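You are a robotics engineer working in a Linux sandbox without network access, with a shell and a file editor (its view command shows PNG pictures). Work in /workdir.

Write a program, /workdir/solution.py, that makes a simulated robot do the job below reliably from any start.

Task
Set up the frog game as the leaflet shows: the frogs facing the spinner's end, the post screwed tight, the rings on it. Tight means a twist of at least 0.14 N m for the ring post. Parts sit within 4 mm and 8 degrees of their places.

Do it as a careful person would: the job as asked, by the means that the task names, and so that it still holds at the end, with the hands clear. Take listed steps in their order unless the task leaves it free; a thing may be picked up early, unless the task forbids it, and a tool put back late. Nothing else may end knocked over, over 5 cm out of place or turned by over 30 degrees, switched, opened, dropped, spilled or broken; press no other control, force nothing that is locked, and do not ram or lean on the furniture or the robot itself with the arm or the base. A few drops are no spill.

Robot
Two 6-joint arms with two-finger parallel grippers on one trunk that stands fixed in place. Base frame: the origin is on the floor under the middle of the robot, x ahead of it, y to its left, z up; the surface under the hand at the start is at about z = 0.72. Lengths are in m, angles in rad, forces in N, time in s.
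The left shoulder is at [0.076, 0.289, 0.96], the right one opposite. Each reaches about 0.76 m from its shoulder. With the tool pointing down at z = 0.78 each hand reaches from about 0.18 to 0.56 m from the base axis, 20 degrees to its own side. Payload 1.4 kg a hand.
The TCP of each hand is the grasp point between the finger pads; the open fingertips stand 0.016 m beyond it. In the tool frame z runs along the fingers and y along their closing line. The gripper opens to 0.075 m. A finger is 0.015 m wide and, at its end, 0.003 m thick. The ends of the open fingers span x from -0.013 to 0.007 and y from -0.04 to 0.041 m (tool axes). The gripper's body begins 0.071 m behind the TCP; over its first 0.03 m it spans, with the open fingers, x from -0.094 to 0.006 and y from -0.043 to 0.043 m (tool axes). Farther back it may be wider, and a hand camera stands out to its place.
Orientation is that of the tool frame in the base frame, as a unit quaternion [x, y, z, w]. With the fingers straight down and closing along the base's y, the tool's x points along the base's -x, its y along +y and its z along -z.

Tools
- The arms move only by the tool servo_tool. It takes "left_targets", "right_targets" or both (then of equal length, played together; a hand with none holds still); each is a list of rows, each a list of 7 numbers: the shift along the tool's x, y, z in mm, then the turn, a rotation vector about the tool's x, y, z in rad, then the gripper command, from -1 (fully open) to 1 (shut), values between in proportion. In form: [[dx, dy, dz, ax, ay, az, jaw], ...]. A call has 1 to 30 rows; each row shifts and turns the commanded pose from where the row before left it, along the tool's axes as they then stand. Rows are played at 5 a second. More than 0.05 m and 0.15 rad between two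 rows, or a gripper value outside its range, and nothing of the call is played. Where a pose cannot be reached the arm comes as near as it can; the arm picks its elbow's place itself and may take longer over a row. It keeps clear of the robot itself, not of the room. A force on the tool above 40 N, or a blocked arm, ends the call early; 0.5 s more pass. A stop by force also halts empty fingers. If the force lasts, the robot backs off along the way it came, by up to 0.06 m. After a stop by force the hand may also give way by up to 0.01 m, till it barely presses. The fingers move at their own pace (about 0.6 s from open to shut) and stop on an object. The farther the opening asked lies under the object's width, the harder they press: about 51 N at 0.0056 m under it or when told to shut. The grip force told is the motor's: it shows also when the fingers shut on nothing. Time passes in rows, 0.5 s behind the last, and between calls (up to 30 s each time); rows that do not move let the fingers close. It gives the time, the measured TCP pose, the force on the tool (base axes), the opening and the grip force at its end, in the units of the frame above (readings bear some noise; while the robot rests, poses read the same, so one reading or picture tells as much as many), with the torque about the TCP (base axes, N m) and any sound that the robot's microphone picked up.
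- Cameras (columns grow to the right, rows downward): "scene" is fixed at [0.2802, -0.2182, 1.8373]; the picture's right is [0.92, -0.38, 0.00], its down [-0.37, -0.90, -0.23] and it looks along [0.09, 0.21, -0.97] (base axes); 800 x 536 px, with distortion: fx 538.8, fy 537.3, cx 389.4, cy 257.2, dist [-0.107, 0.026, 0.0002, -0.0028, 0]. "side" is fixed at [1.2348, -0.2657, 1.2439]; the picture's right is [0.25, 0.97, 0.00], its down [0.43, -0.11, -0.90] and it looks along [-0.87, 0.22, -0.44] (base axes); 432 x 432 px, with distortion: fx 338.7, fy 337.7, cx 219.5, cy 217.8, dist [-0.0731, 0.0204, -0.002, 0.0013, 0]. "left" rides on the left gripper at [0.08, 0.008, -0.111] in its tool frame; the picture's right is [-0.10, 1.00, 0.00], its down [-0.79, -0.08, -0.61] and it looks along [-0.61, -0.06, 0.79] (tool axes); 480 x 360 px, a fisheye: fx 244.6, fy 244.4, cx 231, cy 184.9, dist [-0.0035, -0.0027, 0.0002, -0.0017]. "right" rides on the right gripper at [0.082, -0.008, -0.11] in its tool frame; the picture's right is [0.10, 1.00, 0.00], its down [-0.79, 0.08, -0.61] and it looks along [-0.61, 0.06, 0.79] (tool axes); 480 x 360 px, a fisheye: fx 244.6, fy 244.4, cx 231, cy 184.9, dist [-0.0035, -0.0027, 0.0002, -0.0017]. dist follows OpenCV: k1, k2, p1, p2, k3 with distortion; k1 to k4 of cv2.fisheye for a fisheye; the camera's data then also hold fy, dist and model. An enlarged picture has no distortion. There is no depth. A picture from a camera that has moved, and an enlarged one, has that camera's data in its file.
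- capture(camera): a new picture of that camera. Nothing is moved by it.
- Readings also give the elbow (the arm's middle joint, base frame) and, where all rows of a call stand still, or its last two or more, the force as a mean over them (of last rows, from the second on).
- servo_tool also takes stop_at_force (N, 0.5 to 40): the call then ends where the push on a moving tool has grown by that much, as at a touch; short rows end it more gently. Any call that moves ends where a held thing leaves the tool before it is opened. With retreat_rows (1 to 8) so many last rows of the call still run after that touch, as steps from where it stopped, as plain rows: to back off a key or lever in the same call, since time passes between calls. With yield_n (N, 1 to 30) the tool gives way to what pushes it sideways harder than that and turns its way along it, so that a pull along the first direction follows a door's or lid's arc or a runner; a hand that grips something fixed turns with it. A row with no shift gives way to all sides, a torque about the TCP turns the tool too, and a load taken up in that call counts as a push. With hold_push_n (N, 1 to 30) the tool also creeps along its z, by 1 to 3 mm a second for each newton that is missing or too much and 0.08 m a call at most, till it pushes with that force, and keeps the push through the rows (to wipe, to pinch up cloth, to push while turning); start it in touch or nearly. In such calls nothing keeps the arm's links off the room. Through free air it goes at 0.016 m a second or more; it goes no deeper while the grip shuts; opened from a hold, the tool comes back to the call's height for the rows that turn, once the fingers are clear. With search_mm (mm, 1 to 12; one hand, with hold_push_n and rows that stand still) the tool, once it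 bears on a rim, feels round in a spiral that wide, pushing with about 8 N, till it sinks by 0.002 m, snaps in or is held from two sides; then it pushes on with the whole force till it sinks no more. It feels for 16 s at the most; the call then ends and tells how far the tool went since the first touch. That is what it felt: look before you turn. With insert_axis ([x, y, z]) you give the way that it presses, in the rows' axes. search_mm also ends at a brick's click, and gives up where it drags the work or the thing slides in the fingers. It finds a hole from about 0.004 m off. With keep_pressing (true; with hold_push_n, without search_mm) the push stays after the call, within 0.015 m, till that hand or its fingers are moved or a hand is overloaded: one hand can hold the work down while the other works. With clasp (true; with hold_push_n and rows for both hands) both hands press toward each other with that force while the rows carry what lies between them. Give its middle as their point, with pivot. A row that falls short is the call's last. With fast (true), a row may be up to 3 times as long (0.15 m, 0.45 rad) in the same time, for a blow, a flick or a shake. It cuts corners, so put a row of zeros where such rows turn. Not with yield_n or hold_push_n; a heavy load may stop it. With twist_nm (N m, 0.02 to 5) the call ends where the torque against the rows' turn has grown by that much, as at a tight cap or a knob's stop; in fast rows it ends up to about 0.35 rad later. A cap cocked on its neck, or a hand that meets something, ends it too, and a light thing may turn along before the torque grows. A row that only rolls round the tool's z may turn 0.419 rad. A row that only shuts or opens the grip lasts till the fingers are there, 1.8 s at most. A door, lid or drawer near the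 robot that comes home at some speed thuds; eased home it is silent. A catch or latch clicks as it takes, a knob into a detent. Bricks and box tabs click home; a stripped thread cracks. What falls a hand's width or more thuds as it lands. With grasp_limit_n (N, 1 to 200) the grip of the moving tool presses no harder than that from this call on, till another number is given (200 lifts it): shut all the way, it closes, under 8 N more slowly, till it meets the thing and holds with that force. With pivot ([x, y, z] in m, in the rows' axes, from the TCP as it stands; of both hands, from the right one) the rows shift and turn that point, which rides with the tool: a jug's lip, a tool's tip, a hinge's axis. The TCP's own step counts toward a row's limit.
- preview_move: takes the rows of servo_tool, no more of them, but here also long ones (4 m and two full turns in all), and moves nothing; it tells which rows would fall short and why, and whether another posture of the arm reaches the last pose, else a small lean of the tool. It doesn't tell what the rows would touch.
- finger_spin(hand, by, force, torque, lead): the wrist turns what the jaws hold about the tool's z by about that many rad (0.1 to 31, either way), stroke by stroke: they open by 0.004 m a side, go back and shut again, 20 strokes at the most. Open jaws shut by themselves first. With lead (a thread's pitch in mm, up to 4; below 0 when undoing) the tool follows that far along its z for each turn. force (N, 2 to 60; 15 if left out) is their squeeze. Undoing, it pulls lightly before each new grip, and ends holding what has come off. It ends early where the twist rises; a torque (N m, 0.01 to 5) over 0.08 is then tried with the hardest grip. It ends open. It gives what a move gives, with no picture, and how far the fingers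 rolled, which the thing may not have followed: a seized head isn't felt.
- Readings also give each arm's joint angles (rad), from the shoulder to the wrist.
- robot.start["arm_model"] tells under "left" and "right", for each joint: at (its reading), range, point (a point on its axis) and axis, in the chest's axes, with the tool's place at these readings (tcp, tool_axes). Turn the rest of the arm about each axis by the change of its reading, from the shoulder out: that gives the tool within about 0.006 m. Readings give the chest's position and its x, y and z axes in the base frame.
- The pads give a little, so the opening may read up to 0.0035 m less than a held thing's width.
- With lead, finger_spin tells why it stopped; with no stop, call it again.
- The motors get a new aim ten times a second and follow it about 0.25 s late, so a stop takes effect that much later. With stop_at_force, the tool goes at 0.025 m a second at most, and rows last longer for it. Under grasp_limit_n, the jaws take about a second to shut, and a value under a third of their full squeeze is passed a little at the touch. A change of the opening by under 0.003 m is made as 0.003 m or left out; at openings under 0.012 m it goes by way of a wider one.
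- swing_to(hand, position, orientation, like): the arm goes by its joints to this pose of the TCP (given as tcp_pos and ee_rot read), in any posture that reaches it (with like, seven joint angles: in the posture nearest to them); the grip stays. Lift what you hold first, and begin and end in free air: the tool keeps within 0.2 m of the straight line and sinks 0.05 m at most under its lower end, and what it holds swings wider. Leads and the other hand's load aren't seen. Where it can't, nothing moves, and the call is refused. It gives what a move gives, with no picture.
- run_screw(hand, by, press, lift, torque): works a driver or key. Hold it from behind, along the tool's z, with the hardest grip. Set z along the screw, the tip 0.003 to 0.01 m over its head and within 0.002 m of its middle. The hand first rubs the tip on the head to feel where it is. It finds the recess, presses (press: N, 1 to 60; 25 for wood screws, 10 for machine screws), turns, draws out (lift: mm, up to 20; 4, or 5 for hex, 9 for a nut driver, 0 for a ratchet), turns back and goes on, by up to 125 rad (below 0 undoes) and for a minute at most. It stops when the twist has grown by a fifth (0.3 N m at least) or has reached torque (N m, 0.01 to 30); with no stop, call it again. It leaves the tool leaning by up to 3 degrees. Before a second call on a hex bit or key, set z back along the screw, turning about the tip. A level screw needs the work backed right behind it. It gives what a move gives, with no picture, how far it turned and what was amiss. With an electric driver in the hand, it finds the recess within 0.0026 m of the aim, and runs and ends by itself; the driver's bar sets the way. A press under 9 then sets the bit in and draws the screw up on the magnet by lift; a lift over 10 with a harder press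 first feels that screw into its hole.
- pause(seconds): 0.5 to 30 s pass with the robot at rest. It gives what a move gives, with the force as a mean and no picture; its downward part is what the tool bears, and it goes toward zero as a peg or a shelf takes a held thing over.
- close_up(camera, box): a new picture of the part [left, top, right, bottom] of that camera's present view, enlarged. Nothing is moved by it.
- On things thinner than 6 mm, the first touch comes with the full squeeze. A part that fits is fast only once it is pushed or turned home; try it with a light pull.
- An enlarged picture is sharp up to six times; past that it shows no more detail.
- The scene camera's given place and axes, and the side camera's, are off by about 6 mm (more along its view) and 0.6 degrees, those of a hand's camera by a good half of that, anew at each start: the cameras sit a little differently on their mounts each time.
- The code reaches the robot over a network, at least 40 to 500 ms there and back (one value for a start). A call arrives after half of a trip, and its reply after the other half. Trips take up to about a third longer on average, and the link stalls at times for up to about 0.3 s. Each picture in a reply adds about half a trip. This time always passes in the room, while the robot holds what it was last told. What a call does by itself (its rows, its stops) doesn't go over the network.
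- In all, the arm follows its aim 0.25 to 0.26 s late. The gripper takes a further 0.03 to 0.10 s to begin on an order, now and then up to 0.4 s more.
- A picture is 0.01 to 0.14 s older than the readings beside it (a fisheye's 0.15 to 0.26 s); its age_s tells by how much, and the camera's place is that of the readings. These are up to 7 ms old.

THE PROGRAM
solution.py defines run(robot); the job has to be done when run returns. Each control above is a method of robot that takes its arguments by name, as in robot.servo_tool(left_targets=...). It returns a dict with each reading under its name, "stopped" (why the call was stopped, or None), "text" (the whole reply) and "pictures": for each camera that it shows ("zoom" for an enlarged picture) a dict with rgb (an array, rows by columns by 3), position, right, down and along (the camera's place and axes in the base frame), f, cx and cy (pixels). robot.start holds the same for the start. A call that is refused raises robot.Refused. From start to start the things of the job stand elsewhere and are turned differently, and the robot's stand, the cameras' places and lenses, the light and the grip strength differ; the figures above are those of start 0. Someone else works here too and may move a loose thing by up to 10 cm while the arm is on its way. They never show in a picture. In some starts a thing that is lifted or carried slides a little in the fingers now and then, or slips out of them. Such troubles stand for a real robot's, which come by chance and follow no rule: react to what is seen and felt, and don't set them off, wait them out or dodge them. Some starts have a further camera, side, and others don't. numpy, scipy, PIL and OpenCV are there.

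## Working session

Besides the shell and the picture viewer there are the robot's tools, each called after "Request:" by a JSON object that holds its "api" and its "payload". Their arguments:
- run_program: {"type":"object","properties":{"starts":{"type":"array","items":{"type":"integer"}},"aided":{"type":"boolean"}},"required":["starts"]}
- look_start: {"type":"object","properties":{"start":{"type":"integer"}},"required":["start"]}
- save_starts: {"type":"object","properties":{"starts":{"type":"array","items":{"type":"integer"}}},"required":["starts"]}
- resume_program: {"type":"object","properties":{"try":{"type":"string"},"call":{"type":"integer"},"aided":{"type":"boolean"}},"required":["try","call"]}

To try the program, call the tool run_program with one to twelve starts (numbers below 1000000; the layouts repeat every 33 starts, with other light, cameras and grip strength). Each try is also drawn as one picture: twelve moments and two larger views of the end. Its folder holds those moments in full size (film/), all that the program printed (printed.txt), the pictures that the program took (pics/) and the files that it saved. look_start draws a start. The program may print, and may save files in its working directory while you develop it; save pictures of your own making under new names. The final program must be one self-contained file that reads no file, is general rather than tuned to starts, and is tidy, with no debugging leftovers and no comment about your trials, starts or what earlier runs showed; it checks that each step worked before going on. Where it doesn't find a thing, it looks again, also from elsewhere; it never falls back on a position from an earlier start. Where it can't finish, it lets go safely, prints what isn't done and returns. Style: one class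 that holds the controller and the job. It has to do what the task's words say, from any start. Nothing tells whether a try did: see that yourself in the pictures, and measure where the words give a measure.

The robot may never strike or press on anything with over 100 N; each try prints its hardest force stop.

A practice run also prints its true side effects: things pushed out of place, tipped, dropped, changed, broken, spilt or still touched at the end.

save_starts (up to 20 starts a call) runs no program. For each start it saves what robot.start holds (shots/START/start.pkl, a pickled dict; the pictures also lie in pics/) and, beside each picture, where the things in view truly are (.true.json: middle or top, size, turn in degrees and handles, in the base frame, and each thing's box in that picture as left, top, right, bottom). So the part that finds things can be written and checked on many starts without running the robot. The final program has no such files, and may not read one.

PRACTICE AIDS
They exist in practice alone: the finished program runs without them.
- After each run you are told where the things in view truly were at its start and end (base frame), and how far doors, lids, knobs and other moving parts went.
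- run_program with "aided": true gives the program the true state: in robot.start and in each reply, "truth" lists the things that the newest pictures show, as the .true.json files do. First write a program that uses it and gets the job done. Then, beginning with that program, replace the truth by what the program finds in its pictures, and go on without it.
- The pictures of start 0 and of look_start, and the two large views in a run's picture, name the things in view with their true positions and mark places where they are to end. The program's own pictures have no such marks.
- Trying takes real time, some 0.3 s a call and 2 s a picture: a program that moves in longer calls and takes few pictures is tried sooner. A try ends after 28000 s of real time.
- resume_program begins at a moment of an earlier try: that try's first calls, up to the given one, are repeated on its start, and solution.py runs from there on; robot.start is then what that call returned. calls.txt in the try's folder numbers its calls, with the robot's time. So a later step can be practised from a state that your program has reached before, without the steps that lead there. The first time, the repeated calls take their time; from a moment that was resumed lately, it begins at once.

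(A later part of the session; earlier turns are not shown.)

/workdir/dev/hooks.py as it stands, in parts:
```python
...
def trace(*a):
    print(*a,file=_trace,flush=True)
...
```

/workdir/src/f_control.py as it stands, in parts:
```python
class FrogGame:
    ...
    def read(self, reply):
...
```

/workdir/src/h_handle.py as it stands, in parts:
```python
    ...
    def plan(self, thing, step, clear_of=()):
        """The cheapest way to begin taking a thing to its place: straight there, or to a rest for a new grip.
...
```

```bash
cd /workdir; for r in 049 050 051; do echo == $r; awk '/== checkpoint 3 /{p=1} /== checkpoint 4 /{p=0} p' runs/$r*/trace.txt | grep -vE "locate tray|  other" | cut -c1-150; done | head -170
```

```text
== 049
== checkpoint 3 call 100 cpu 51
[100 224s] plan leg hand=left cost=1.82 rest=False tilt=34.0 rough=False
[102 230s] locate leg sup=0.95 n=132 sh=0.70 off=[-0.76 -4.54 -0.5  -1.37 -0.71  0.73]
[106 236s] at grip miss=[-0.01  0.71  0.73 -0.16  0.14 -0.04]
[107 237s] shut width=17.1 force=58.9 miss=[ 0.27  0.55  1.12 -0.24  0.06  0.01]
[110 244s] held leg sup=0.91 n=130 sh=0.80 off=[ 0.33  2.48 -0.65 -3.26  0.13  0.06] slid=True
[115 251s] over     low=[-2.9  -4.89 31.12] high=[-2.68 -4.94 33.88] rot=[ 8.15 -8.8   0.76] sides=[-1 -1]
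[116 252s] landed   low=[-4.89 -4.18 25.97] high=[-4.65 -4.22 28.89] rot=[ 8.15 -9.29  0.79] sides=[-1 -1]
[117 255s] corner   low=[ 2.1  -2.18 24.42] high=[ 2.32 -2.15 27.23] rot=[ 8.71 -8.98  0.6 ] sides=[-1 -1]
[118 257s] level    low=[ 2.32 -1.36 24.54] high=[ 2.32 -1.42 24.51] rot=[8.71 0.1  0.19] sides=[-1 -1]
[119 258s] edge     low=[-0.09  0.24 24.65] high=[-0.09  0.25 24.62] rot=[ 8.1   0.1  -0.04] sides=[-1 -1]
[120 260s] upright  low=[ 1.04  0.39 26.05] high=[ 1.04  0.45 25.97] rot=[-0.26  0.25 -0.19] sides=[-1 -1]
[124 266s] held leg sup=0.87 n=130 sh=0.80 off=[-0.13 -0.44  0.29 -0.12  0.13  0.  ] slid=False
[125 268s] over     low=[-4.47 -3.85 30.92] high=[-4.25 -3.84 33.77] rot=[-7.88 -9.09 -0.59] sides=[-1  1]
[126 269s] landed   low=[-4.32 -2.7  25.41] high=[-4.1  -2.78 28.2 ] rot=[-7.67 -8.91 -0.86] sides=[-1  1]
[127 272s] corner   low=[ 1.25  0.32 17.75] high=[ 1.48  0.23 20.58] rot=[-8.34 -9.03 -0.93] sides=[-1  1]
[128 273s] level    low=[ 2.36 -0.3  16.16] high=[ 2.36 -0.42 16.21] rot=[-8.83 -0.15 -0.4 ] sides=[-1  1]
[129 275s] edge     low=[ 0.52  0.03 15.46] high=[ 0.53  0.01 15.61] rot=[-8.39 -0.47 -0.1 ] sides=[-1  1]
[130 277s] upright  low=[ 0.15  0.58 16.71] high=[ 0.15  0.55 16.89] rot=[-0.17 -0.58 -0.11] sides=[-1  1]
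[131 279s] home     low=[ 0.12  0.79 10.72] high=[ 0.12  0.67 10.79] rot=[ 0.08 -0.23 -0.38] sides=[-1  1]
[132 286s] jiggled  low=[-0.09  0.76  7.79] high=[-0.09  0.64  7.89] rot=[ 0.23 -0.3  -0.38] sides=[-1  1]
[136 291s] held leg sup=0.91 n=130 sh=0.80 off=[-0.04 -0.17  0.08 -0.12  0.09  0.01] slid=False
[138 296s] watch sup=0.89 n=29 sh=0.12 off=[  0.86   7.75 -49.13  -9.24  -0.23  -0.03]
[141 303s] held leg sup=0.28 n=185 sh=1.00 off=[-0.34 -1.    1.71  0.19  0.29  0.04] slid=False
[142 305s] over     low=[-5.46 -4.44 31.32] high=[-5.23 -4.5  34.21] rot=[ 8.16  9.21 -0.85] sides=[ 1 -1]
[143 306s] landed   low=[-4.29 -3.17 23.13] high=[-4.08 -3.14 25.91] rot=[ 8.    8.89 -0.55] sides=[ 1 -1]
[144 308s] corner   low=[31.77 19.09 10.07] high=[31.87 17.97 11.62] rot=[ 5.59  4.77 -3.81] sides=[ 1 -1]
[145 310s] level    low=[23.82 20.37  8.74] high=[23.87 19.49  7.84] rot=[ 4.85 -2.98 -2.7 ] sides=[ 1 -1]
[146 312s] edge     low=[-10.1   32.82  -8.06] high=[-10.07  32.18  -7.32] rot=[ 2.06  2.32 -2.08] sides=[ 1 -1]
[147 314s] upright  low=[-8.57 25.27  0.95] high=[-8.56 24.93  1.49] rot=[-4.61  1.77 -1.02] sides=[ 1 -1]
[151 320s] held leg sup=0.32 n=185 sh=1.00 off=[-0.24 -2.33  3.13 -0.04  0.21  0.08] slid=False
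[156 327s] over     low=[-0.57 -3.88 36.23] high=[-0.37 -3.82 38.93] rot=[-7.67  8.62  0.36] sides=[1 1]
[157 328s] landed   low=[-4.41 -4.02 23.56] high=[-4.2  -4.1  26.36] rot=[-7.83  8.92  0.87] sides=[1 1]
[158 331s] corner   low=[35.86  0.1  16.43] high=[35.91  0.55 17.62] rot=[-8.27  3.91 -1.17] sides=[1 1]
[159 332s] level    low=[26.3  -9.89 11.96] high=[26.33 -9.44 10.95] rot=[-10.34  -3.08  -1.74] sides=[1 1]
[160 334s] edge     low=[ 0.09  1.62 14.51] high=[ 0.09  1.56 14.41] rot=[-8.24 -0.35  0.16] sides=[1 1]
[161 336s] upright  low=[-2.97 -6.72 10.74] high=[-2.97 -6.67 10.92] rot=[-1.62  0.57 -0.13] sides=[1 1]
[174 359s] locate leg sup=0.46 n=111 sh=0.43 off=[ 13.09  39.38   9.94  -1.98 -19.01  85.46]
[174 359s] spot leg sup=0.77 n=185 sh=0.96 at=[347.   351.59 720.  ]
[174 359s] plan leg hand=left cost=2.49 rest=False tilt=34.0 rough=False
[176 364s] locate leg sup=0.73 n=159 sh=0.84 off=[10.03 -1.88  1.26 -0.97  0.93 -6.35]
[182 373s] at grip miss=[-2.04  0.11 -1.23 -0.41 -0.09 -0.  ]
[183 374s] shut width=16.5 force=59.4 miss=[-2.05  0.58 -0.87 -0.61 -0.13  0.12]
[186 381s] held leg sup=0.91 n=149 sh=0.98 off=[  2.25 -29.41   5.87 -11.9   -1.02   0.72] slid=True
[188 386s] watch sup=0.80 n=162 sh=0.65 off=[ 0.79 -1.66  1.2  -2.74 -0.3   1.63]
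[191 394s] held leg sup=0.89 n=150 sh=0.99 off=[-1.15  1.5  -1.1   0.37  0.65 -0.13] slid=False
[195 399s] over     low=[-3.54 -3.64 30.87] high=[-3.32 -3.68 33.65] rot=[-7.84 -8.86 -0.75] sides=[-1  1]
[196 401s] landed   low=[-5.97 -3.22 27.29] high=[-5.74 -3.25 30.17] rot=[-7.69 -9.2  -0.72] sides=[-1  1]
[197 403s] corner   low=[ 2.69 -1.53 22.47] high=[ 2.9  -1.65 25.23] rot=[-8.54 -8.78 -1.05] sides=[-1  1]
[198 405s] level    low=[ 2.5  -2.66 22.17] high=[ 2.5  -2.81 22.13] rot=[-8.72  0.14 -0.48] sides=[-1  1]
[199 407s] edge     low=[ 0.53 -2.22 23.36] high=[ 0.53 -2.37 23.33] rot=[-8.6   0.14 -0.46] sides=[-1  1]
[200 409s] upright  low=[ 0.61 -2.03 19.08] high=[ 0.61 -2.11 19.01] rot=[-0.69  0.21 -0.25] sides=[-1  1]
[201 411s] home     low=[ 0.27 -3.17  0.47] high=[ 0.27 -3.25  0.36] rot=[-0.62  0.34 -0.25] sides=[-1  1]
[204 414s] inspect sup=0.87 n=144 sh=0.77 off=[-0.26 -1.93  0.08  0.02  0.15  0.19]
== 050
== checkpoint 3 call 123 cpu 75
[123 284s] plan leg hand=left cost=1.38 rest=False tilt=26.0 rough=False
[125 291s] locate leg sup=0.97 n=163 sh=0.85 off=[-0.44  0.36 -0.85 -0.54 -0.35 -0.66]
[130 298s] at grip miss=[-0.07  0.29 -0.4   0.08 -0.1   0.12]
[131 299s] shut width=17.2 force=53.9 miss=[ 0.43 -0.37 -0.84  0.09 -0.25  0.18]
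[134 306s] held leg sup=0.81 n=144 sh=0.77 off=[-0.01 -0.67  0.59 -0.6   0.3   0.02] slid=False
[136 308s] held leg sup=0.84 n=144 sh=0.77 off=[ 0.03 -0.84  0.81 -0.61  0.28  0.04] slid=False
[137 310s] over     low=[-4.24 -4.52 29.97] high=[-4.01 -4.51 32.82] rot=[ 7.96 -9.11  0.59] sides=[-1 -1]
[138 311s] landed   low=[-3.75 -5.56 28.01] high=[-3.52 -5.58 30.88] rot=[ 8.15 -9.14  0.7 ] sides=[-1 -1]
[139 314s] corner   low=[ 2.11 -3.25 27.11] high=[ 2.34 -3.22 29.92] rot=[ 8.85 -8.99  0.61] sides=[-1 -1]
[140 315s] level    low=[ 3.11 -2.66 27.18] high=[ 3.11 -2.75 27.11] rot=[8.82 0.26 0.26] sides=[-1 -1]
[141 317s] edge     low=[ 0.83 -1.72 27.46] high=[ 0.83 -1.74 27.4 ] rot=[8.37 0.19 0.06] sides=[-1 -1]
[142 319s] upright  low=[ 1.54 -2.   28.65] high=[ 1.54 -2.05 28.63] rot=[0.57 0.08 0.16] sides=[-1 -1]
[146 324s] held leg sup=0.83 n=142 sh=0.76 off=[ 0.15 -0.08  0.42 -0.58  0.2   0.01] slid=False
[151 331s] over     low=[-4.88 -3.58 30.92] high=[-4.65 -3.53 33.79] rot=[ 7.95  9.17 -0.47] sides=[ 1 -1]
[152 332s] landed   low=[-5.77 -3.21 27.12] high=[-5.53 -3.17 30.04] rot=[ 7.83  9.31 -0.51] sides=[ 1 -1]
[153 335s] corner   low=[ 3.04 -0.21 26.58] high=[ 3.26 -0.13 29.38] rot=[ 8.53  8.95 -0.43] sides=[ 1 -1]
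[154 337s] level    low=[ 2.67 -0.71 27.57] high=[ 2.67 -0.65 27.44] rot=[ 8.53 -0.41  0.23] sides=[ 1 -1]
[155 338s] edge     low=[-0.36 -0.44 26.62] high=[-0.36 -0.37 26.59] rot=[ 8.22 -0.1   0.25] sides=[ 1 -1]
[156 340s] upright  low=[-0.16 -0.52 28.92] high=[-0.16 -0.53 28.83] rot=[ 0.38 -0.29 -0.01] sides=[ 1 -1]
[160 345s] held leg sup=0.87 n=144 sh=0.77 off=[-0.01 -0.68  0.42 -0.61  0.3   0.03] slid=False
[162 352s] watch sup=0.77 n=153 sh=0.61 off=[-0.25 -0.26  0.11  1.11  0.19  0.87]
[166 363s] over     low=[-4.61 -3.5  30.09] high=[-4.39 -3.55 32.89] rot=[-8.02 -8.91 -0.8 ] sides=[-1  1]
[167 364s] landed   low=[-3.89 -4.06 24.83] high=[-3.67 -4.02 27.69] rot=[-7.84 -9.12 -0.51] sides=[-1  1]
[168 366s] corner   low=[ 2.07  0.16 20.55] high=[ 2.28  0.24 23.28] rot=[-8.19 -8.74 -0.38] sides=[-1  1]
[169 368s] level    low=[ 2.59  0.15 18.58] high=[ 2.59  0.19 18.46] rot=[-8.61  0.36  0.15] sides=[-1  1]
[170 370s] edge     low=[ 1.56  0.87 18.46] high=[ 1.56  0.94 18.37] rot=[-8.12  0.28  0.24] sides=[-1  1]
[171 372s] upright  low=[ 0.56 -0.33 14.41] high=[ 0.56 -0.26 14.4 ] rot=[-0.53  0.03  0.23] sides=[-1  1]
[172 374s] home     low=[ 0.52 -1.15 -0.81] high=[ 0.52 -1.09 -0.77] rot=[-0.2  -0.14  0.18] sides=[-1  1]
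[175 377s] inspect sup=0.95 n=143 sh=0.75 off=[-0.25 -0.14 -0.72  0.02  0.19 -0.02]
== 051
== checkpoint 3 call 144 cpu 97
[144 317s] plan leg hand=right cost=3.09 rest=False tilt=50.0 rough=False
[147 330s] locate leg sup=0.90 n=160 sh=0.86 off=[-1.49 -0.1   1.85  0.16 -0.22 -0.56]
[150 335s] at grip miss=[-0.08 -1.11 -0.12 -0.02 -0.09  0.03]
[151 336s] shut width=17.1 force=53.2 miss=[ 0.14 -1.11 -0.09 -0.04 -0.1   0.03]
[154 343s] held leg sup=1.00 n=124 sh=0.82 off=[-0.28  0.6   0.92  0.3   0.24 -0.04] slid=False
[155 345s] over     low=[-3.17 -5.09 31.24] high=[-2.96 -5.06 33.98] rot=[ 7.89  8.76 -0.52] sides=[ 1 -1]
[156 346s] landed   low=[-4.78 -6.67 28.53] high=[-4.55 -6.63 31.4 ] rot=[ 8.61  9.16 -0.57] sides=[ 1 -1]
[157 348s] corner   low=[ 1.52 -1.5  26.08] high=[ 1.75 -1.5  28.92] rot=[ 8.57  9.07 -0.7 ] sides=[ 1 -1]
[158 350s] level    low=[ 1.74  0.61 26.79] high=[ 1.74  0.53 26.87] rot=[ 8.6   0.24 -0.28] sides=[ 1 -1]
[159 352s] edge     low=[-0.09  1.41 26.56] high=[-0.09  1.36 26.5 ] rot=[ 8.03 -0.17 -0.16] sides=[ 1 -1]
[160 354s] upright  low=[ 0.48  0.89 27.92] high=[ 0.48  0.86 27.8 ] rot=[ 0.19 -0.38 -0.07] sides=[ 1 -1]
[164 359s] held leg sup=0.98 n=124 sh=0.82 off=[-0.1   0.7   0.84  0.4   0.09 -0.01] slid=False
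[169 365s] over     low=[-3.47 -4.49 28.3 ] high=[-3.25 -4.43 31.1 ] rot=[-8.04  8.96  0.46] sides=[1 1]
[170 366s] landed   low=[-4.03 -2.62 27.62] high=[-3.8  -2.62 30.51] rot=[-7.59  9.21  0.63] sides=[1 1]
[171 369s] corner   low=[-1.76 -1.73 26.66] high=[-1.52 -1.83 29.56] rot=[-8.67  9.21  1.02] sides=[1 1]
[172 370s] level    low=[ 0.99 -1.81 27.88] high=[ 0.99 -1.96 27.73] rot=[-8.59 -0.5   0.43] sides=[1 1]
[173 372s] edge     low=[ 0.08 -1.8  28.76] high=[ 0.08 -1.86 28.65] rot=[-8.01 -0.38  0.19] sides=[1 1]
[174 374s] upright  low=[ 0.9  -1.14 29.07] high=[ 0.9  -1.2  28.95] rot=[-0.09 -0.39  0.19] sides=[1 1]
[178 379s] held leg sup=1.00 n=124 sh=0.82 off=[-0.08  0.64  0.87  0.32  0.03  0.01] slid=False
[180 385s] watch sup=0.00 n=0 sh=0.00 off=[ 0.   15.17  2.27 16.   -0.    0.01]
[182 392s] over     low=[-4.55 -4.53 31.87] high=[-4.34 -4.55 34.67] rot=[ 8.11 -8.92  0.7 ] sides=[-1 -1]
[183 394s] landed   low=[-2.17 -6.7  28.52] high=[-1.98 -6.66 31.17] rot=[ 8.68 -8.44  0.54] sides=[-1 -1]
[184 396s] corner   low=[ 3.87 -1.45 27.41] high=[ 4.06 -1.44 30.02] rot=[ 8.85 -8.33  0.62] sides=[-1 -1]
[185 398s] level    low=[ 3.29  0.08 27.31] high=[ 3.29  0.02 27.22] rot=[8.3  0.3  0.17] sides=[-1 -1]
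[186 399s] edge     low=[ 1.43 -0.36 26.67] high=[ 1.43 -0.4  26.62] rot=[8.5  0.18 0.11] sides=[-1 -1]
[187 401s] upright  low=[ 2.02  0.04 27.78] high=[ 2.02 -0.04 27.82] rot=[ 0.37 -0.12  0.26] sides=[-1 -1]
[191 406s] held leg sup=0.97 n=124 sh=0.82 off=[-0.05  0.54  0.84  0.27 -0.01 -0.03] slid=False
[193 413s] watch sup=0.38 n=32 sh=0.13 off=[ 0.43 34.77 -7.01  9.91 -0.33  0.27]
[197 422s] over     low=[-4.75 -4.05 31.14] high=[-4.52 -4.   34.02] rot=[-8.   -9.22 -0.5 ] sides=[-1  1]
[198 424s] landed   low=[-3.37 -3.17 27.82] high=[-3.15 -3.15 30.63] rot=[-7.84 -8.99 -0.55] sides=[-1  1]
[199 426s] corner   low=[ 1.87 -4.16 21.67] high=[ 2.12 -3.94 24.66] rot=[-9.18 -9.63 -0.06] sides=[-1  1]
[200 428s] level    low=[ 1.99 -4.17 20.75] high=[ 1.99 -4.07 20.87] rot=[-9.38 -0.38  0.28] sides=[-1  1]
[201 430s] edge     low=[ 0.15 -3.6  21.02] high=[ 0.15 -3.54 21.13] rot=[-8.87 -0.37  0.17] sides=[-1  1]
[202 432s] upright  low=[ 0.74 -3.66 14.34] high=[ 0.74 -3.56 14.33] rot=[-1.35  0.04  0.31] sides=[-1  1]
[203 433s] home     low=[-0.33 -3.11  1.91] high=[-0.33 -3.04  1.97] rot=[-0.7  -0.19  0.22] sides=[-1  1]
[206 436s] inspect sup=0.86 n=140 sh=0.76 off=[ 0.23  0.94 -0.58 -0.98 -0.16  0.06]
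```

```bash
cd /workdir; cat > w/legs.py <<'E'
import glob,re,sys
for f in sorted(glob.glob('runs/*/trace.txt')):
    run=f.split('/')[1]
    if int(run[:3])<int(sys.argv[1]):continue
    L=open(f).read().split('\n');plan=None;ck=None;cur=None
    def flush():
        if cur and plan and any(plan[0].startswith(n) for n in sys.argv[2].split(',')):
            print(run[:11].ljust(12),'ck',ck,plan,cur['sides'],' '.join(f"{k[:4]}={cur[k]}" for k in('landed','corner','upright','home','jiggled') if k in cur))
    for l in L:
        m=re.search(r'== checkpoint (\S+)',l)
        if m:flush();cur=None;ck=m[1]
        m=re.search(r'\] plan (.*?) hand=(\w+).*tilt=([\d.]+)',l)
        if m:flush();cur=None;plan=(m[1],m[2][0],int(float(m[3])))
        m=re.search(r'\] (\w+) +low=\[(.*?)\].*sides=\[(.*?)\]',l)
        if m:
            if m[1]=='over':flush();cur={'sides':m[3]}
            if cur is not None:cur[m[1]]='(%5.1f%5.1f%5.1f)'%tuple(map(float,m[2].split()))
    flush()
E
python3 w/legs.py 30 leg
```

```text
038_start1   ck 2 ('leg', 'l', 6) -1 -1 land=( -4.2 -2.5 23.4) corn=(  3.4 -0.0 19.9) upri=(  1.8  3.3 15.2) home=(  1.3  0.8 -2.3)
038_start1   ck 3 ('leg', 'r', 42)  1 -1 land=( -5.3 -4.8 28.9) corn=(  1.0 -2.7 27.1) upri=(  1.3 -0.6 29.0)
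038_start1   ck 3 ('leg', 'r', 42) 1 1 land=( -3.7 -3.6 27.4) corn=(  2.2 -3.0 21.1) upri=(  0.0 -3.7 16.2) home=( -0.1 -3.9  2.0)
038_start1   ck 4 ('leg', 'l', 18) -1 -1 land=( -1.5 -2.7 23.6) corn=(  1.5 -0.3 21.7) upri=(  0.9  0.8 18.1) home=(  0.4  0.3 -2.3)
038_start1   ck 5 ('leg', 'l', 2) -1 -1 land=( -1.3 -1.0 22.7) corn=(  2.6  0.4 22.3) upri=(  1.7  2.4 19.7) home=(  0.7  1.1 -1.9)
039_start2   ck 2 ('leg', 'l', 18) -1 -1 land=( -3.2 -2.1 23.6) corn=(  1.7 -1.9 20.4) upri=(  0.6  0.1 18.3) home=( -1.2 -1.2  1.3)
039_start2   ck 3 ('leg', 'l', 42) -1 -1 land=( -4.7 -3.2 27.4) corn=(  2.7 -0.4 25.3) upri=(  2.0  0.7 27.5)
039_start2   ck 3 ('leg', 'l', 42) -1  1 land=( -4.0 -1.8 28.8) corn=(  2.0 -3.8 20.7) upri=(  1.1 -3.4 13.0) home=(  1.6 -3.4 10.8) jigg=(  2.2 -2.0  8.7)
039_start2   ck 3 ('leg', 'l', 42)  1 -1 land=( -4.6 -1.3 26.7) corn=(  2.6  2.0 25.6) upri=( -0.2  0.5 27.5)
039_start2   ck 3 ('leg', 'l', 42) -1 -1 land=( -4.3 -4.2 27.4) corn=(  2.8 -1.7 25.4) upri=(  1.5 -0.4 27.3)
039_start2   ck 3 ('leg', 'l', 42) -1  1 land=( -5.5 -1.2 29.0) corn=(  3.3 -2.3 20.9) upri=( -0.2 -3.4 14.2) home=(  1.3 -2.5  1.5)
039_start2   ck 4 ('leg', 'l', 18) -1 -1 land=( -2.6 -2.0 22.8) corn=(  0.4  0.1 21.4) upri=( -1.2  2.4 18.0) home=( -1.2  1.2  6.3) jigg=( -1.6  0.7  5.0)
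039_start2   ck 5 ('leg', 'l', 2) -1 -1 land=( -2.7 -1.5 23.6) corn=(  2.5  0.8 22.8) upri=(  0.6  3.2 19.7) home=(  0.5  0.8 -1.5)
040_start3   ck 2 ('leg', 'l', 6) -1 -1 land=( -4.2 -4.1 24.7) corn=(  3.3  0.9 20.9) upri=(  2.3  2.7 17.1) home=(  1.4  0.8 -0.9)
040_start3   ck 3 ('leg', 'l', 26) -1 -1 land=( -3.3 -4.8 25.7) corn=(  1.4 -0.5 21.3) upri=(  0.8  0.9 15.8) home=( -0.1  0.0 -0.1)
040_start3   ck 4 ('leg', 'l', 2) -1 -1 land=( -3.0 -3.6 25.4) corn=(  2.5 -0.3 21.4) upri=(  1.2  1.7 18.0) home=( -0.1  0.1 -0.1)
040_start3   ck 5 ('leg', 'l', 2)  1 -1 land=( -4.8 -2.7 25.4) corn=(  2.4  0.7 21.8) upri=(  0.8  2.3 19.5) home=(  0.3  0.7 -0.5)
041_start3   ck 2 ('leg', 'l', 6) -1 -1 land=( -4.4 -2.7 25.0) corn=(  2.3  1.3 21.5) upri=(  1.2  3.0 18.0) home=(  1.3  0.7 -0.1)
041_start3   ck 3 ('leg', 'l', 26) -1 -1 land=( -2.9 -5.1 27.2) corn=(  2.7 -1.3 26.4) upri=(  0.8  0.8 28.6)
041_start3   ck 3 ('leg', 'l', 26) -1  1 land=( -3.1 -5.1 24.9) corn=(  1.0 -0.2 17.4) upri=(-18.5 24.6 30.1)
041_start3   ck 3 ('leg', 'l', 26)  1 -1 land=( -4.4 -5.4 23.3) corn=(  1.7  0.6 19.8) upri=(  0.6  1.4 15.4) home=(  0.0  0.2 -3.3)
041_start3   ck 4 ('leg', 'l', 2) -1 -1 land=( -4.3 -4.4 26.1) corn=(  3.2 -1.3 24.8) upri=(  0.1  1.4 28.5)
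041_start3   ck 4 ('leg', 'l', 2) -1  1 land=( -4.5 -4.1 25.3) corn=(  2.6 -0.7 19.9) upri=(  0.8  0.6 17.2) home=(  0.7 -0.5 -0.2)
041_start3   ck 5 ('leg', 'l', 6)  1 -1 land=( -3.1 -5.1 25.3) corn=(  1.4  0.2 22.2) upri=(  0.1  1.9 20.6) home=(  0.2 -0.2 -0.4)
049_start12  ck 2 ('leg', 'l', 18) -1 -1 land=( -4.9 -4.8 25.5) corn=(  2.3 -1.0 21.8) upri=(  1.0  1.2 17.5) home=( -0.8  0.5 -1.0)
049_start12  ck 3 ('leg', 'l', 34) -1 -1 land=( -4.9 -4.2 26.0) corn=(  2.1 -2.2 24.4) upri=(  1.0  0.4 26.1)
049_start12  ck 3 ('leg', 'l', 34) -1  1 land=( -4.3 -2.7 25.4) corn=(  1.2  0.3 17.8) upri=(  0.1  0.6 16.7) home=(  0.1  0.8 10.7) jigg=( -0.1  0.8  7.8)
049_start12  ck 3 ('leg', 'l', 34)  1 -1 land=( -4.3 -3.2 23.1) corn=( 31.8 19.1 10.1) upri=( -8.6 25.3  0.9)
049_start12  ck 3 ('leg', 'l', 34) 1 1 land=( -4.4 -4.0 23.6) corn=( 35.9  0.1 16.4) upri=( -3.0 -6.7 10.7)
049_start12  ck 3 ('leg', 'l', 34) -1  1 land=( -6.0 -3.2 27.3) corn=(  2.7 -1.5 22.5) upri=(  0.6 -2.0 19.1) home=(  0.3 -3.2  0.5)
049_start12  ck 4 ('leg', 'l', 10) -1 -1 land=( -3.9 -4.2 25.0) corn=(  2.9  1.1 20.3) upri=(  2.2  2.1 17.3) home=(  0.3  1.3 -1.0)
049_start12  ck 5 ('leg', 'l', 2)  1 -1 land=( -3.0 -3.8 24.2) corn=(  2.3  1.1 21.3) upri=(  0.8  3.2 19.7) home=(  0.3  1.4 -1.5)
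050_start13  ck 2 ('leg', 'l', 18) -1 -1 land=( -3.8 -4.0 26.4) corn=(  3.2 -0.8 25.3) upri=(  0.8 -0.1 27.8)
050_start13  ck 2 ('leg', 'l', 18) -1 -1 land=( -4.2 -4.0 26.2) corn=(  1.9  0.9 22.8) upri=( -0.0  1.5 16.7) home=( -0.7  0.8 -0.1)
050_start13  ck 3 ('leg', 'l', 26) -1 -1 land=( -3.8 -5.6 28.0) corn=(  2.1 -3.2 27.1) upri=(  1.5 -2.0 28.6)
050_start13  ck 3 ('leg', 'l', 26)  1 -1 land=( -5.8 -3.2 27.1) corn=(  3.0 -0.2 26.6) upri=( -0.2 -0.5 28.9)
050_start13  ck 3 ('leg', 'l', 26) -1  1 land=( -3.9 -4.1 24.8) corn=(  2.1  0.2 20.6) upri=(  0.6 -0.3 14.4) home=(  0.5 -1.1 -0.8)
050_start13  ck 4 ('leg', 'l', 2) -1 -1 land=( -3.8 -4.2 24.9) corn=(  3.4  0.8 21.2) upri=(  2.4  2.5 18.8) home=(  1.7  0.6 -1.4)
050_start13  ck 5 ('leg', 'l', 10) -1 -1 land=( -4.2 -3.2 23.9) corn=(  1.3  0.1 23.0) upri=( -0.0  1.1 20.2) home=( -0.2  0.2 -2.0)
051_start14  ck 2 ('leg', 'l', 34) -1 -1 land=( -3.4 -3.5 25.3) corn=(  2.6  0.9 20.4) upri=(  2.1  2.0 15.9) home=(  0.6  1.7 -1.5)
051_start14  ck 3 ('leg', 'r', 50)  1 -1 land=( -4.8 -6.7 28.5) corn=(  1.5 -1.5 26.1) upri=(  0.5  0.9 27.9)
051_start14  ck 3 ('leg', 'r', 50) 1 1 land=( -4.0 -2.6 27.6) corn=( -1.8 -1.7 26.7) upri=(  0.9 -1.1 29.1)
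051_start14  ck 3 ('leg', 'r', 50) -1 -1 land=( -2.2 -6.7 28.5) corn=(  3.9 -1.4 27.4) upri=(  2.0  0.0 27.8)
051_start14  ck 3 ('leg', 'r', 50) -1  1 land=( -3.4 -3.2 27.8) corn=(  1.9 -4.2 21.7) upri=(  0.7 -3.7 14.3) home=( -0.3 -3.1  1.9)
051_start14  ck 4 ('leg', 'l', 26) -1 -1 land=( -3.9 -4.7 24.9) corn=(  1.9  1.8 21.0) upri=(  0.4  1.4 18.9) home=( -0.2  1.5 -1.3)
051_start14  ck 5 ('leg', 'l', 18) -1 -1 land=( -4.2 -2.6 24.4) corn=(  1.8  1.3 21.1) upri=(  1.1  0.7 18.7) home=(  0.2 -0.4 -1.3)
```

```bash
cd /workdir; python3 w/legs.py 38 "large,small"; python3 w/legs.py 38 "divider,side,back"
```

```text
038_start1   ck 8 ('large frog', 'r', 34)  1 -1 land=( -3.9 -3.9  3.0) corn=(  5.2 -0.5 -0.7) upri=(  2.0  1.0  0.2) home=(  1.3 -1.0 -0.5)
038_start1   ck 9 ('small frog', 'l', 26) -1 -1 land=( -2.5 -1.6  2.0) corn=(  4.0 -0.0 -0.4) upri=(  2.3  1.3 -1.6) home=(  2.1  0.2 -1.0)
038_start1   ck 10 ('small frog', 'r', 26)  1 -1 land=( -2.8 -2.3  3.0) corn=(  3.8  0.2 -1.4) upri=(  2.5  1.7  0.3) home=(  2.4  1.2  0.1)
039_start2   ck 8 ('large frog', 'r', 34)  1 -1 land=( -3.2 -1.6  1.8) corn=(  4.7  0.9 -0.8) upri=(  1.7  1.6  0.2) home=( -0.2 -0.3  0.7)
039_start2   ck 9 ('small frog', 'l', 34) -1 -1 land=( -4.2 -3.5  2.7) corn=(  3.1  0.5 -0.1) upri=(  2.4  1.0  0.5) home=(  2.1 -0.0  0.8)
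039_start2   ck 10 ('small frog', 'r', 34)  1 -1 land=( -1.9 -1.3  2.4) corn=(  3.2 -0.1  0.2) upri=(  1.4  1.5  0.9) home=(  0.3 -0.0  1.0)
045_start3   ck None ('large frog', 'r', 34)  1 -1 land=( -5.3 -4.2  2.8) corn=(  4.4  0.6 -0.2) upri=(  1.6  1.8 -0.5) home=(  1.6  1.4 -0.4)
045_start3   ck 9 ('small frog', 'l', 18)  1 -1 land=( -3.6 -4.7  3.8) corn=(  4.5  1.6  0.3) upri=(  1.1  1.4  1.1) home=(  1.2  0.9  1.1)
048_start3   ck None ('large frog', 'r', 34)  1 -1 land=( -5.1 -4.8  2.6) corn=(  4.1  1.3 -0.7) upri=(  1.6  1.0  0.5) home=(  0.1  1.3  1.0)
048_start3   ck 9 ('small frog', 'r', 50)  1 -1 land=( -3.9 -4.5  3.4) corn=(  1.9  1.0 -1.5) upri=(  0.1  0.8 -1.2) home=( -0.5  0.5 -1.4)
048_start3   ck 10 ('small frog', 'r', 26)  1 -1 land=( -4.3 -4.0  1.9) corn=(  3.1 -1.0 -1.3) upri=(  0.8  0.1 -0.2) home=(  0.6 -0.8 -0.0)
049_start12  ck 8 ('large frog', 'l', 18) -1 -1 land=( -4.6 -5.9  2.8) corn=(  6.2 -0.1  0.5) upri=(  2.6  1.2 -0.6) home=(  0.9 -0.1 -0.2)
049_start12  ck 9 ('small frog', 'l', 18) -1 -1 land=( -3.8 -3.3  2.5) corn=(  3.9  1.3 -0.8) upri=(  0.7  1.1 -0.1) home=(  0.5  0.5 -0.2)
049_start12  ck 10 ('small frog', 'l', 26) -1 -1 land=( -4.9 -5.6  2.9) corn=(  3.4  0.2 -0.6) upri=(  1.1  0.8  0.7) home=( -0.6 -0.6  0.8)
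050_start13  ck 8 ('large frog', 'l', 42) -1 -1 land=( -5.4 -5.1  3.1) corn=(  4.0  1.3 -0.2) upri=( -0.4  1.3  1.1) home=( -1.4 -0.0  0.8)
050_start13  ck 9 ('small frog', 'l', 18) -1 -1 land=( -3.7 -4.4  2.5) corn=(  5.3  1.2  0.7) upri=(  2.3  1.1  0.5) home=(  0.3  0.3 -0.0)
050_start13  ck 10 ('small frog', 'l', 18) -1 -1 land=( -4.3 -3.1  1.8) corn=(  3.1 -0.1  0.0) upri=(  0.9  0.8  0.7) home=(  0.6 -0.1  0.8)
051_start14  ck 8 ('large frog', 'r', 50)  1 -1 land=( -2.6 -4.4  3.1) corn=(  3.1  0.9 -0.3) upri=(  1.6 -0.4  0.5) home=( -0.2 -1.5 -0.1)
051_start14  ck 9 ('small frog', 'l', 50) -1 -1 land=( -4.4 -5.6  3.3) corn=(  2.5  0.8 -1.1) upri=(  1.6  0.4  0.0) home=( -0.2 -1.8 -0.0)
051_start14  ck 10 ('small frog', 'r', 42)  1 -1 land=( -4.6 -5.1  3.2) corn=(  2.1  1.6 -1.0) upri=(  1.4  1.2  0.9) home=(  0.4 -0.1  1.1)
038_start1   ck 0 ('divider', 'r', 34) -1 -1 land=( -3.4 -1.6 26.7) corn=(  4.5  0.3 22.6) upri=(  2.1  3.3 15.8) home=(  3.0  1.5  0.0)
038_start1   ck 1 ('divider', 'r', 34) -1 -1 land=( -1.9 -1.0 22.6) corn=(  1.3 -0.7 22.0) upri=(  3.4  1.2 19.1) home=(  2.4  0.7  0.3)
038_start1   ck 12 ('back board', 'r', 66)  1 -1 land=( -4.6 -5.4 20.8) corn=(  3.3 -6.0 19.4) upri=(  1.4 -4.5 20.7)
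038_start1   ck 12 ('back board', 'r', 66) -1 -1 land=( -4.5 -2.5 17.2) corn=(  6.1  3.4 12.6) upri=( -1.6  1.2  7.7) home=(  1.5  0.9  7.0)
038_start1   ck 12 ('back board', 'r', 72)  1 -1 land=( -5.7 -6.4 25.0) corn=(  0.2 -6.1 23.1) upri=( 12.1 -4.2  6.0) home=(  9.9 -8.0  4.7)
038_start1   ck 13 ('side board', 'r', 50) -1 -1 land=( -3.3 -2.1  7.4) corn=(  4.8 -2.6  6.5) upri=(  4.2  2.3  0.7) home=(  2.8  1.7  0.4)
038_start1   ck 14 ('side board', 'r', 26) -1 -1 land=( -4.4 -2.0 10.7) corn=(  3.7 -1.1  7.2) upri=(  2.4  2.2  3.3) home=(  2.5  0.9  0.5)
039_start2   ck 0 ('divider', 'r', 42) -1 -1 land=( -3.1 -2.5 26.5) corn=(  4.0 -2.1 22.6) upri=(  3.4  0.7 18.2) home=(  3.0  0.1 -0.4)
039_start2   ck 1 ('divider', 'r', 42) -1 -1 land=( -3.3 -2.9 27.1) corn=(  4.1 -2.2 22.8) upri=(  3.5  0.8 18.2) home=(  3.1 -0.0 -0.2)
040_start3   ck 0 ('divider', 'r', 26) -1 -1 land=( -4.2 -5.5 27.1) corn=( 15.4 -0.7 21.5) upri=(  5.8  4.7 23.7) home=(  4.7  2.7 20.4) jigg=(  0.9  0.8 18.9)
040_start3   ck 0 ('divider', 'r', 26)  1 -1 land=( -1.9 -2.9 26.3) corn=(  1.3  0.8 25.2) upri=( -2.6  2.6 12.0) home=(  0.1  2.6 -0.8)
040_start3   ck 1 ('divider', 'r', 18) -1 -1 land=( -3.3 -2.6 26.3) corn=(  4.5 -1.6 22.6) upri=(  3.2  2.3 18.3) home=(  1.8  0.3  0.5)
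041_start3   ck 0 ('divider', 'r', 26) -1 -1 land=( -6.0 -6.2 27.7) corn=( -3.1 -2.5 20.4) upri=( -5.9  2.3 22.0)
041_start3   ck 0 ('divider', 'r', 26)  1 -1 land=( -2.4 -2.6 24.0) corn=(  1.0  0.5 22.1) upri=( -3.9 -0.4 13.6) home=( -2.0  0.5 -0.7)
041_start3   ck 1 ('divider', 'r', 18) -1 -1 land=( -3.1 -1.9 26.4) corn=(  4.0 -1.4 22.9) upri=(  3.1  1.8 18.6) home=(  1.8  0.7  0.7)
048_start3   ck 12 ('back board', 'r', 50)  1 -1 land=( -2.1 -2.1 13.6) corn=(  3.4 -1.0 11.7) upri=(  2.1  1.3  6.0) home=( -0.2  0.9 -2.5)
048_start3   ck 13 ('side board', 'r', 58) -1 -1 land=( -3.2 -1.5  8.2) corn=(  3.5 -2.8  6.1) upri=(  3.4  1.3  1.2) home=(  1.2  0.3 -0.6)
048_start3   ck 14 ('side board', 'r', 18) -1 -1 land=( -3.2 -2.6 11.2) corn=(  3.4 -1.8  7.9) upri=(  2.4  1.5  2.5) home=(  1.9 -0.0  0.8)
049_start12  ck 0 ('divider', 'r', 34) -1 -1 land=( -3.6 -2.0 27.3) corn=(  5.0 -2.1 22.7) upri=(  4.2  1.0 15.1) home=(  3.5  0.3  0.6)
049_start12  ck 1 ('divider', 'r', 26) -1 -1 land=( -4.3 -3.2 26.7) corn=(  3.1 -2.2 22.6) upri=(  3.4  0.8 16.9) home=(  2.4 -0.5  1.4)
049_start12  ck 12 ('back board', 'r', 58)  1 -1 land=( -6.4 -4.5 18.7) corn=(  4.4 -0.9 13.8) upri=(  3.6  2.3  2.8) home=(  2.8  0.1 -1.1)
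049_start12  ck 13 ('side board', 'l', 58) -1 -1 land=( -5.2 -1.6  9.4) corn=(  2.5  0.5  6.5) upri=(  3.8  1.2  3.4) home=(  2.2 -0.1 -0.4)
049_start12  ck 14 ('side board', 'r', 18) -1 -1 land=( -2.7 -1.5 11.8) corn=(  4.4 -1.5  8.6) upri=(  3.3  1.8  1.9) home=(  2.8  1.0  1.7)
050_start13  ck 0 ('divider', 'l', 42) -1  1 land=( -3.4 -2.0 23.8) corn=(  0.7 -1.2 23.2) upri=(  0.3  0.7 22.0) home=(  0.4 -0.3 -1.0)
050_start13  ck 1 ('divider', 'l', 42) -1  1 land=( -9.5 -4.6 28.6) corn=( -2.4 -1.2 26.2) upri=( -1.8 -1.5 24.1)
050_start13  ck 1 ('divider', 'l', 42) -1 -1 land=( -4.0 -3.3 27.1) corn=(  2.7 -1.4 22.8) upri=(  2.6  1.5 20.4) home=(  1.8 -0.7  0.3)
050_start13  ck 12 ('back board', 'r', 66)  1 -1 land=( -3.3 -0.6 16.1) corn=(  2.4 -0.9 13.2) upri=(  5.9  1.6  0.8) home=(  4.7 -0.5 -0.7)
050_start13  ck 13 ('side board', 'l', 50) -1  1 land=( -3.2 -1.8  7.2) corn=(  3.2 -1.3  6.6) upri=(  3.3  0.1  4.4) home=(  2.2  0.2 -0.1)
050_start13  ck 14 ('side board', 'r', 34) -1 -1 land=( -3.6 -1.6  8.6) corn=(  3.5 -3.0  6.7) upri=(  2.6  1.1  0.5) home=(  1.4  0.5 -0.7)
051_start14  ck 0 ('divider', 'r', 42) -1 -1 land=( -2.1 -1.7 24.0) corn=(  3.9 -2.2 22.6) upri=(  3.7  0.7 16.5) home=(  3.7  0.1  0.6)
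051_start14  ck 1 ('divider', 'r', 42) -1 -1 land=( -3.1 -1.7 23.5) corn=(  4.1 -1.8 22.4) upri=(  2.9  1.1 19.3) home=(  3.1 -0.1  0.1)
051_start14  ck 12 ('back board', 'r', 74)  1 -1 land=( -3.2 -3.6 18.1) corn=(  5.0 -0.5 14.0) upri=(  3.3  3.0  3.3) home=(  2.0  0.5 -1.0)
051_start14  ck 13 ('side board', 'r', 58) -1 -1 land=( -4.2 -3.6 10.8) corn=(  5.0 -1.1  5.3) upri=(  3.8  3.0 -0.3) home=(  4.4  1.2 -0.7)
051_start14  ck 14 ('side board', 'r', 42) -1 -1 land=( -3.4 -2.7 11.5) corn=(  3.4 -1.0  7.3) upri=(  3.1  2.1  1.6) home=(  2.6  1.1  0.6)
```

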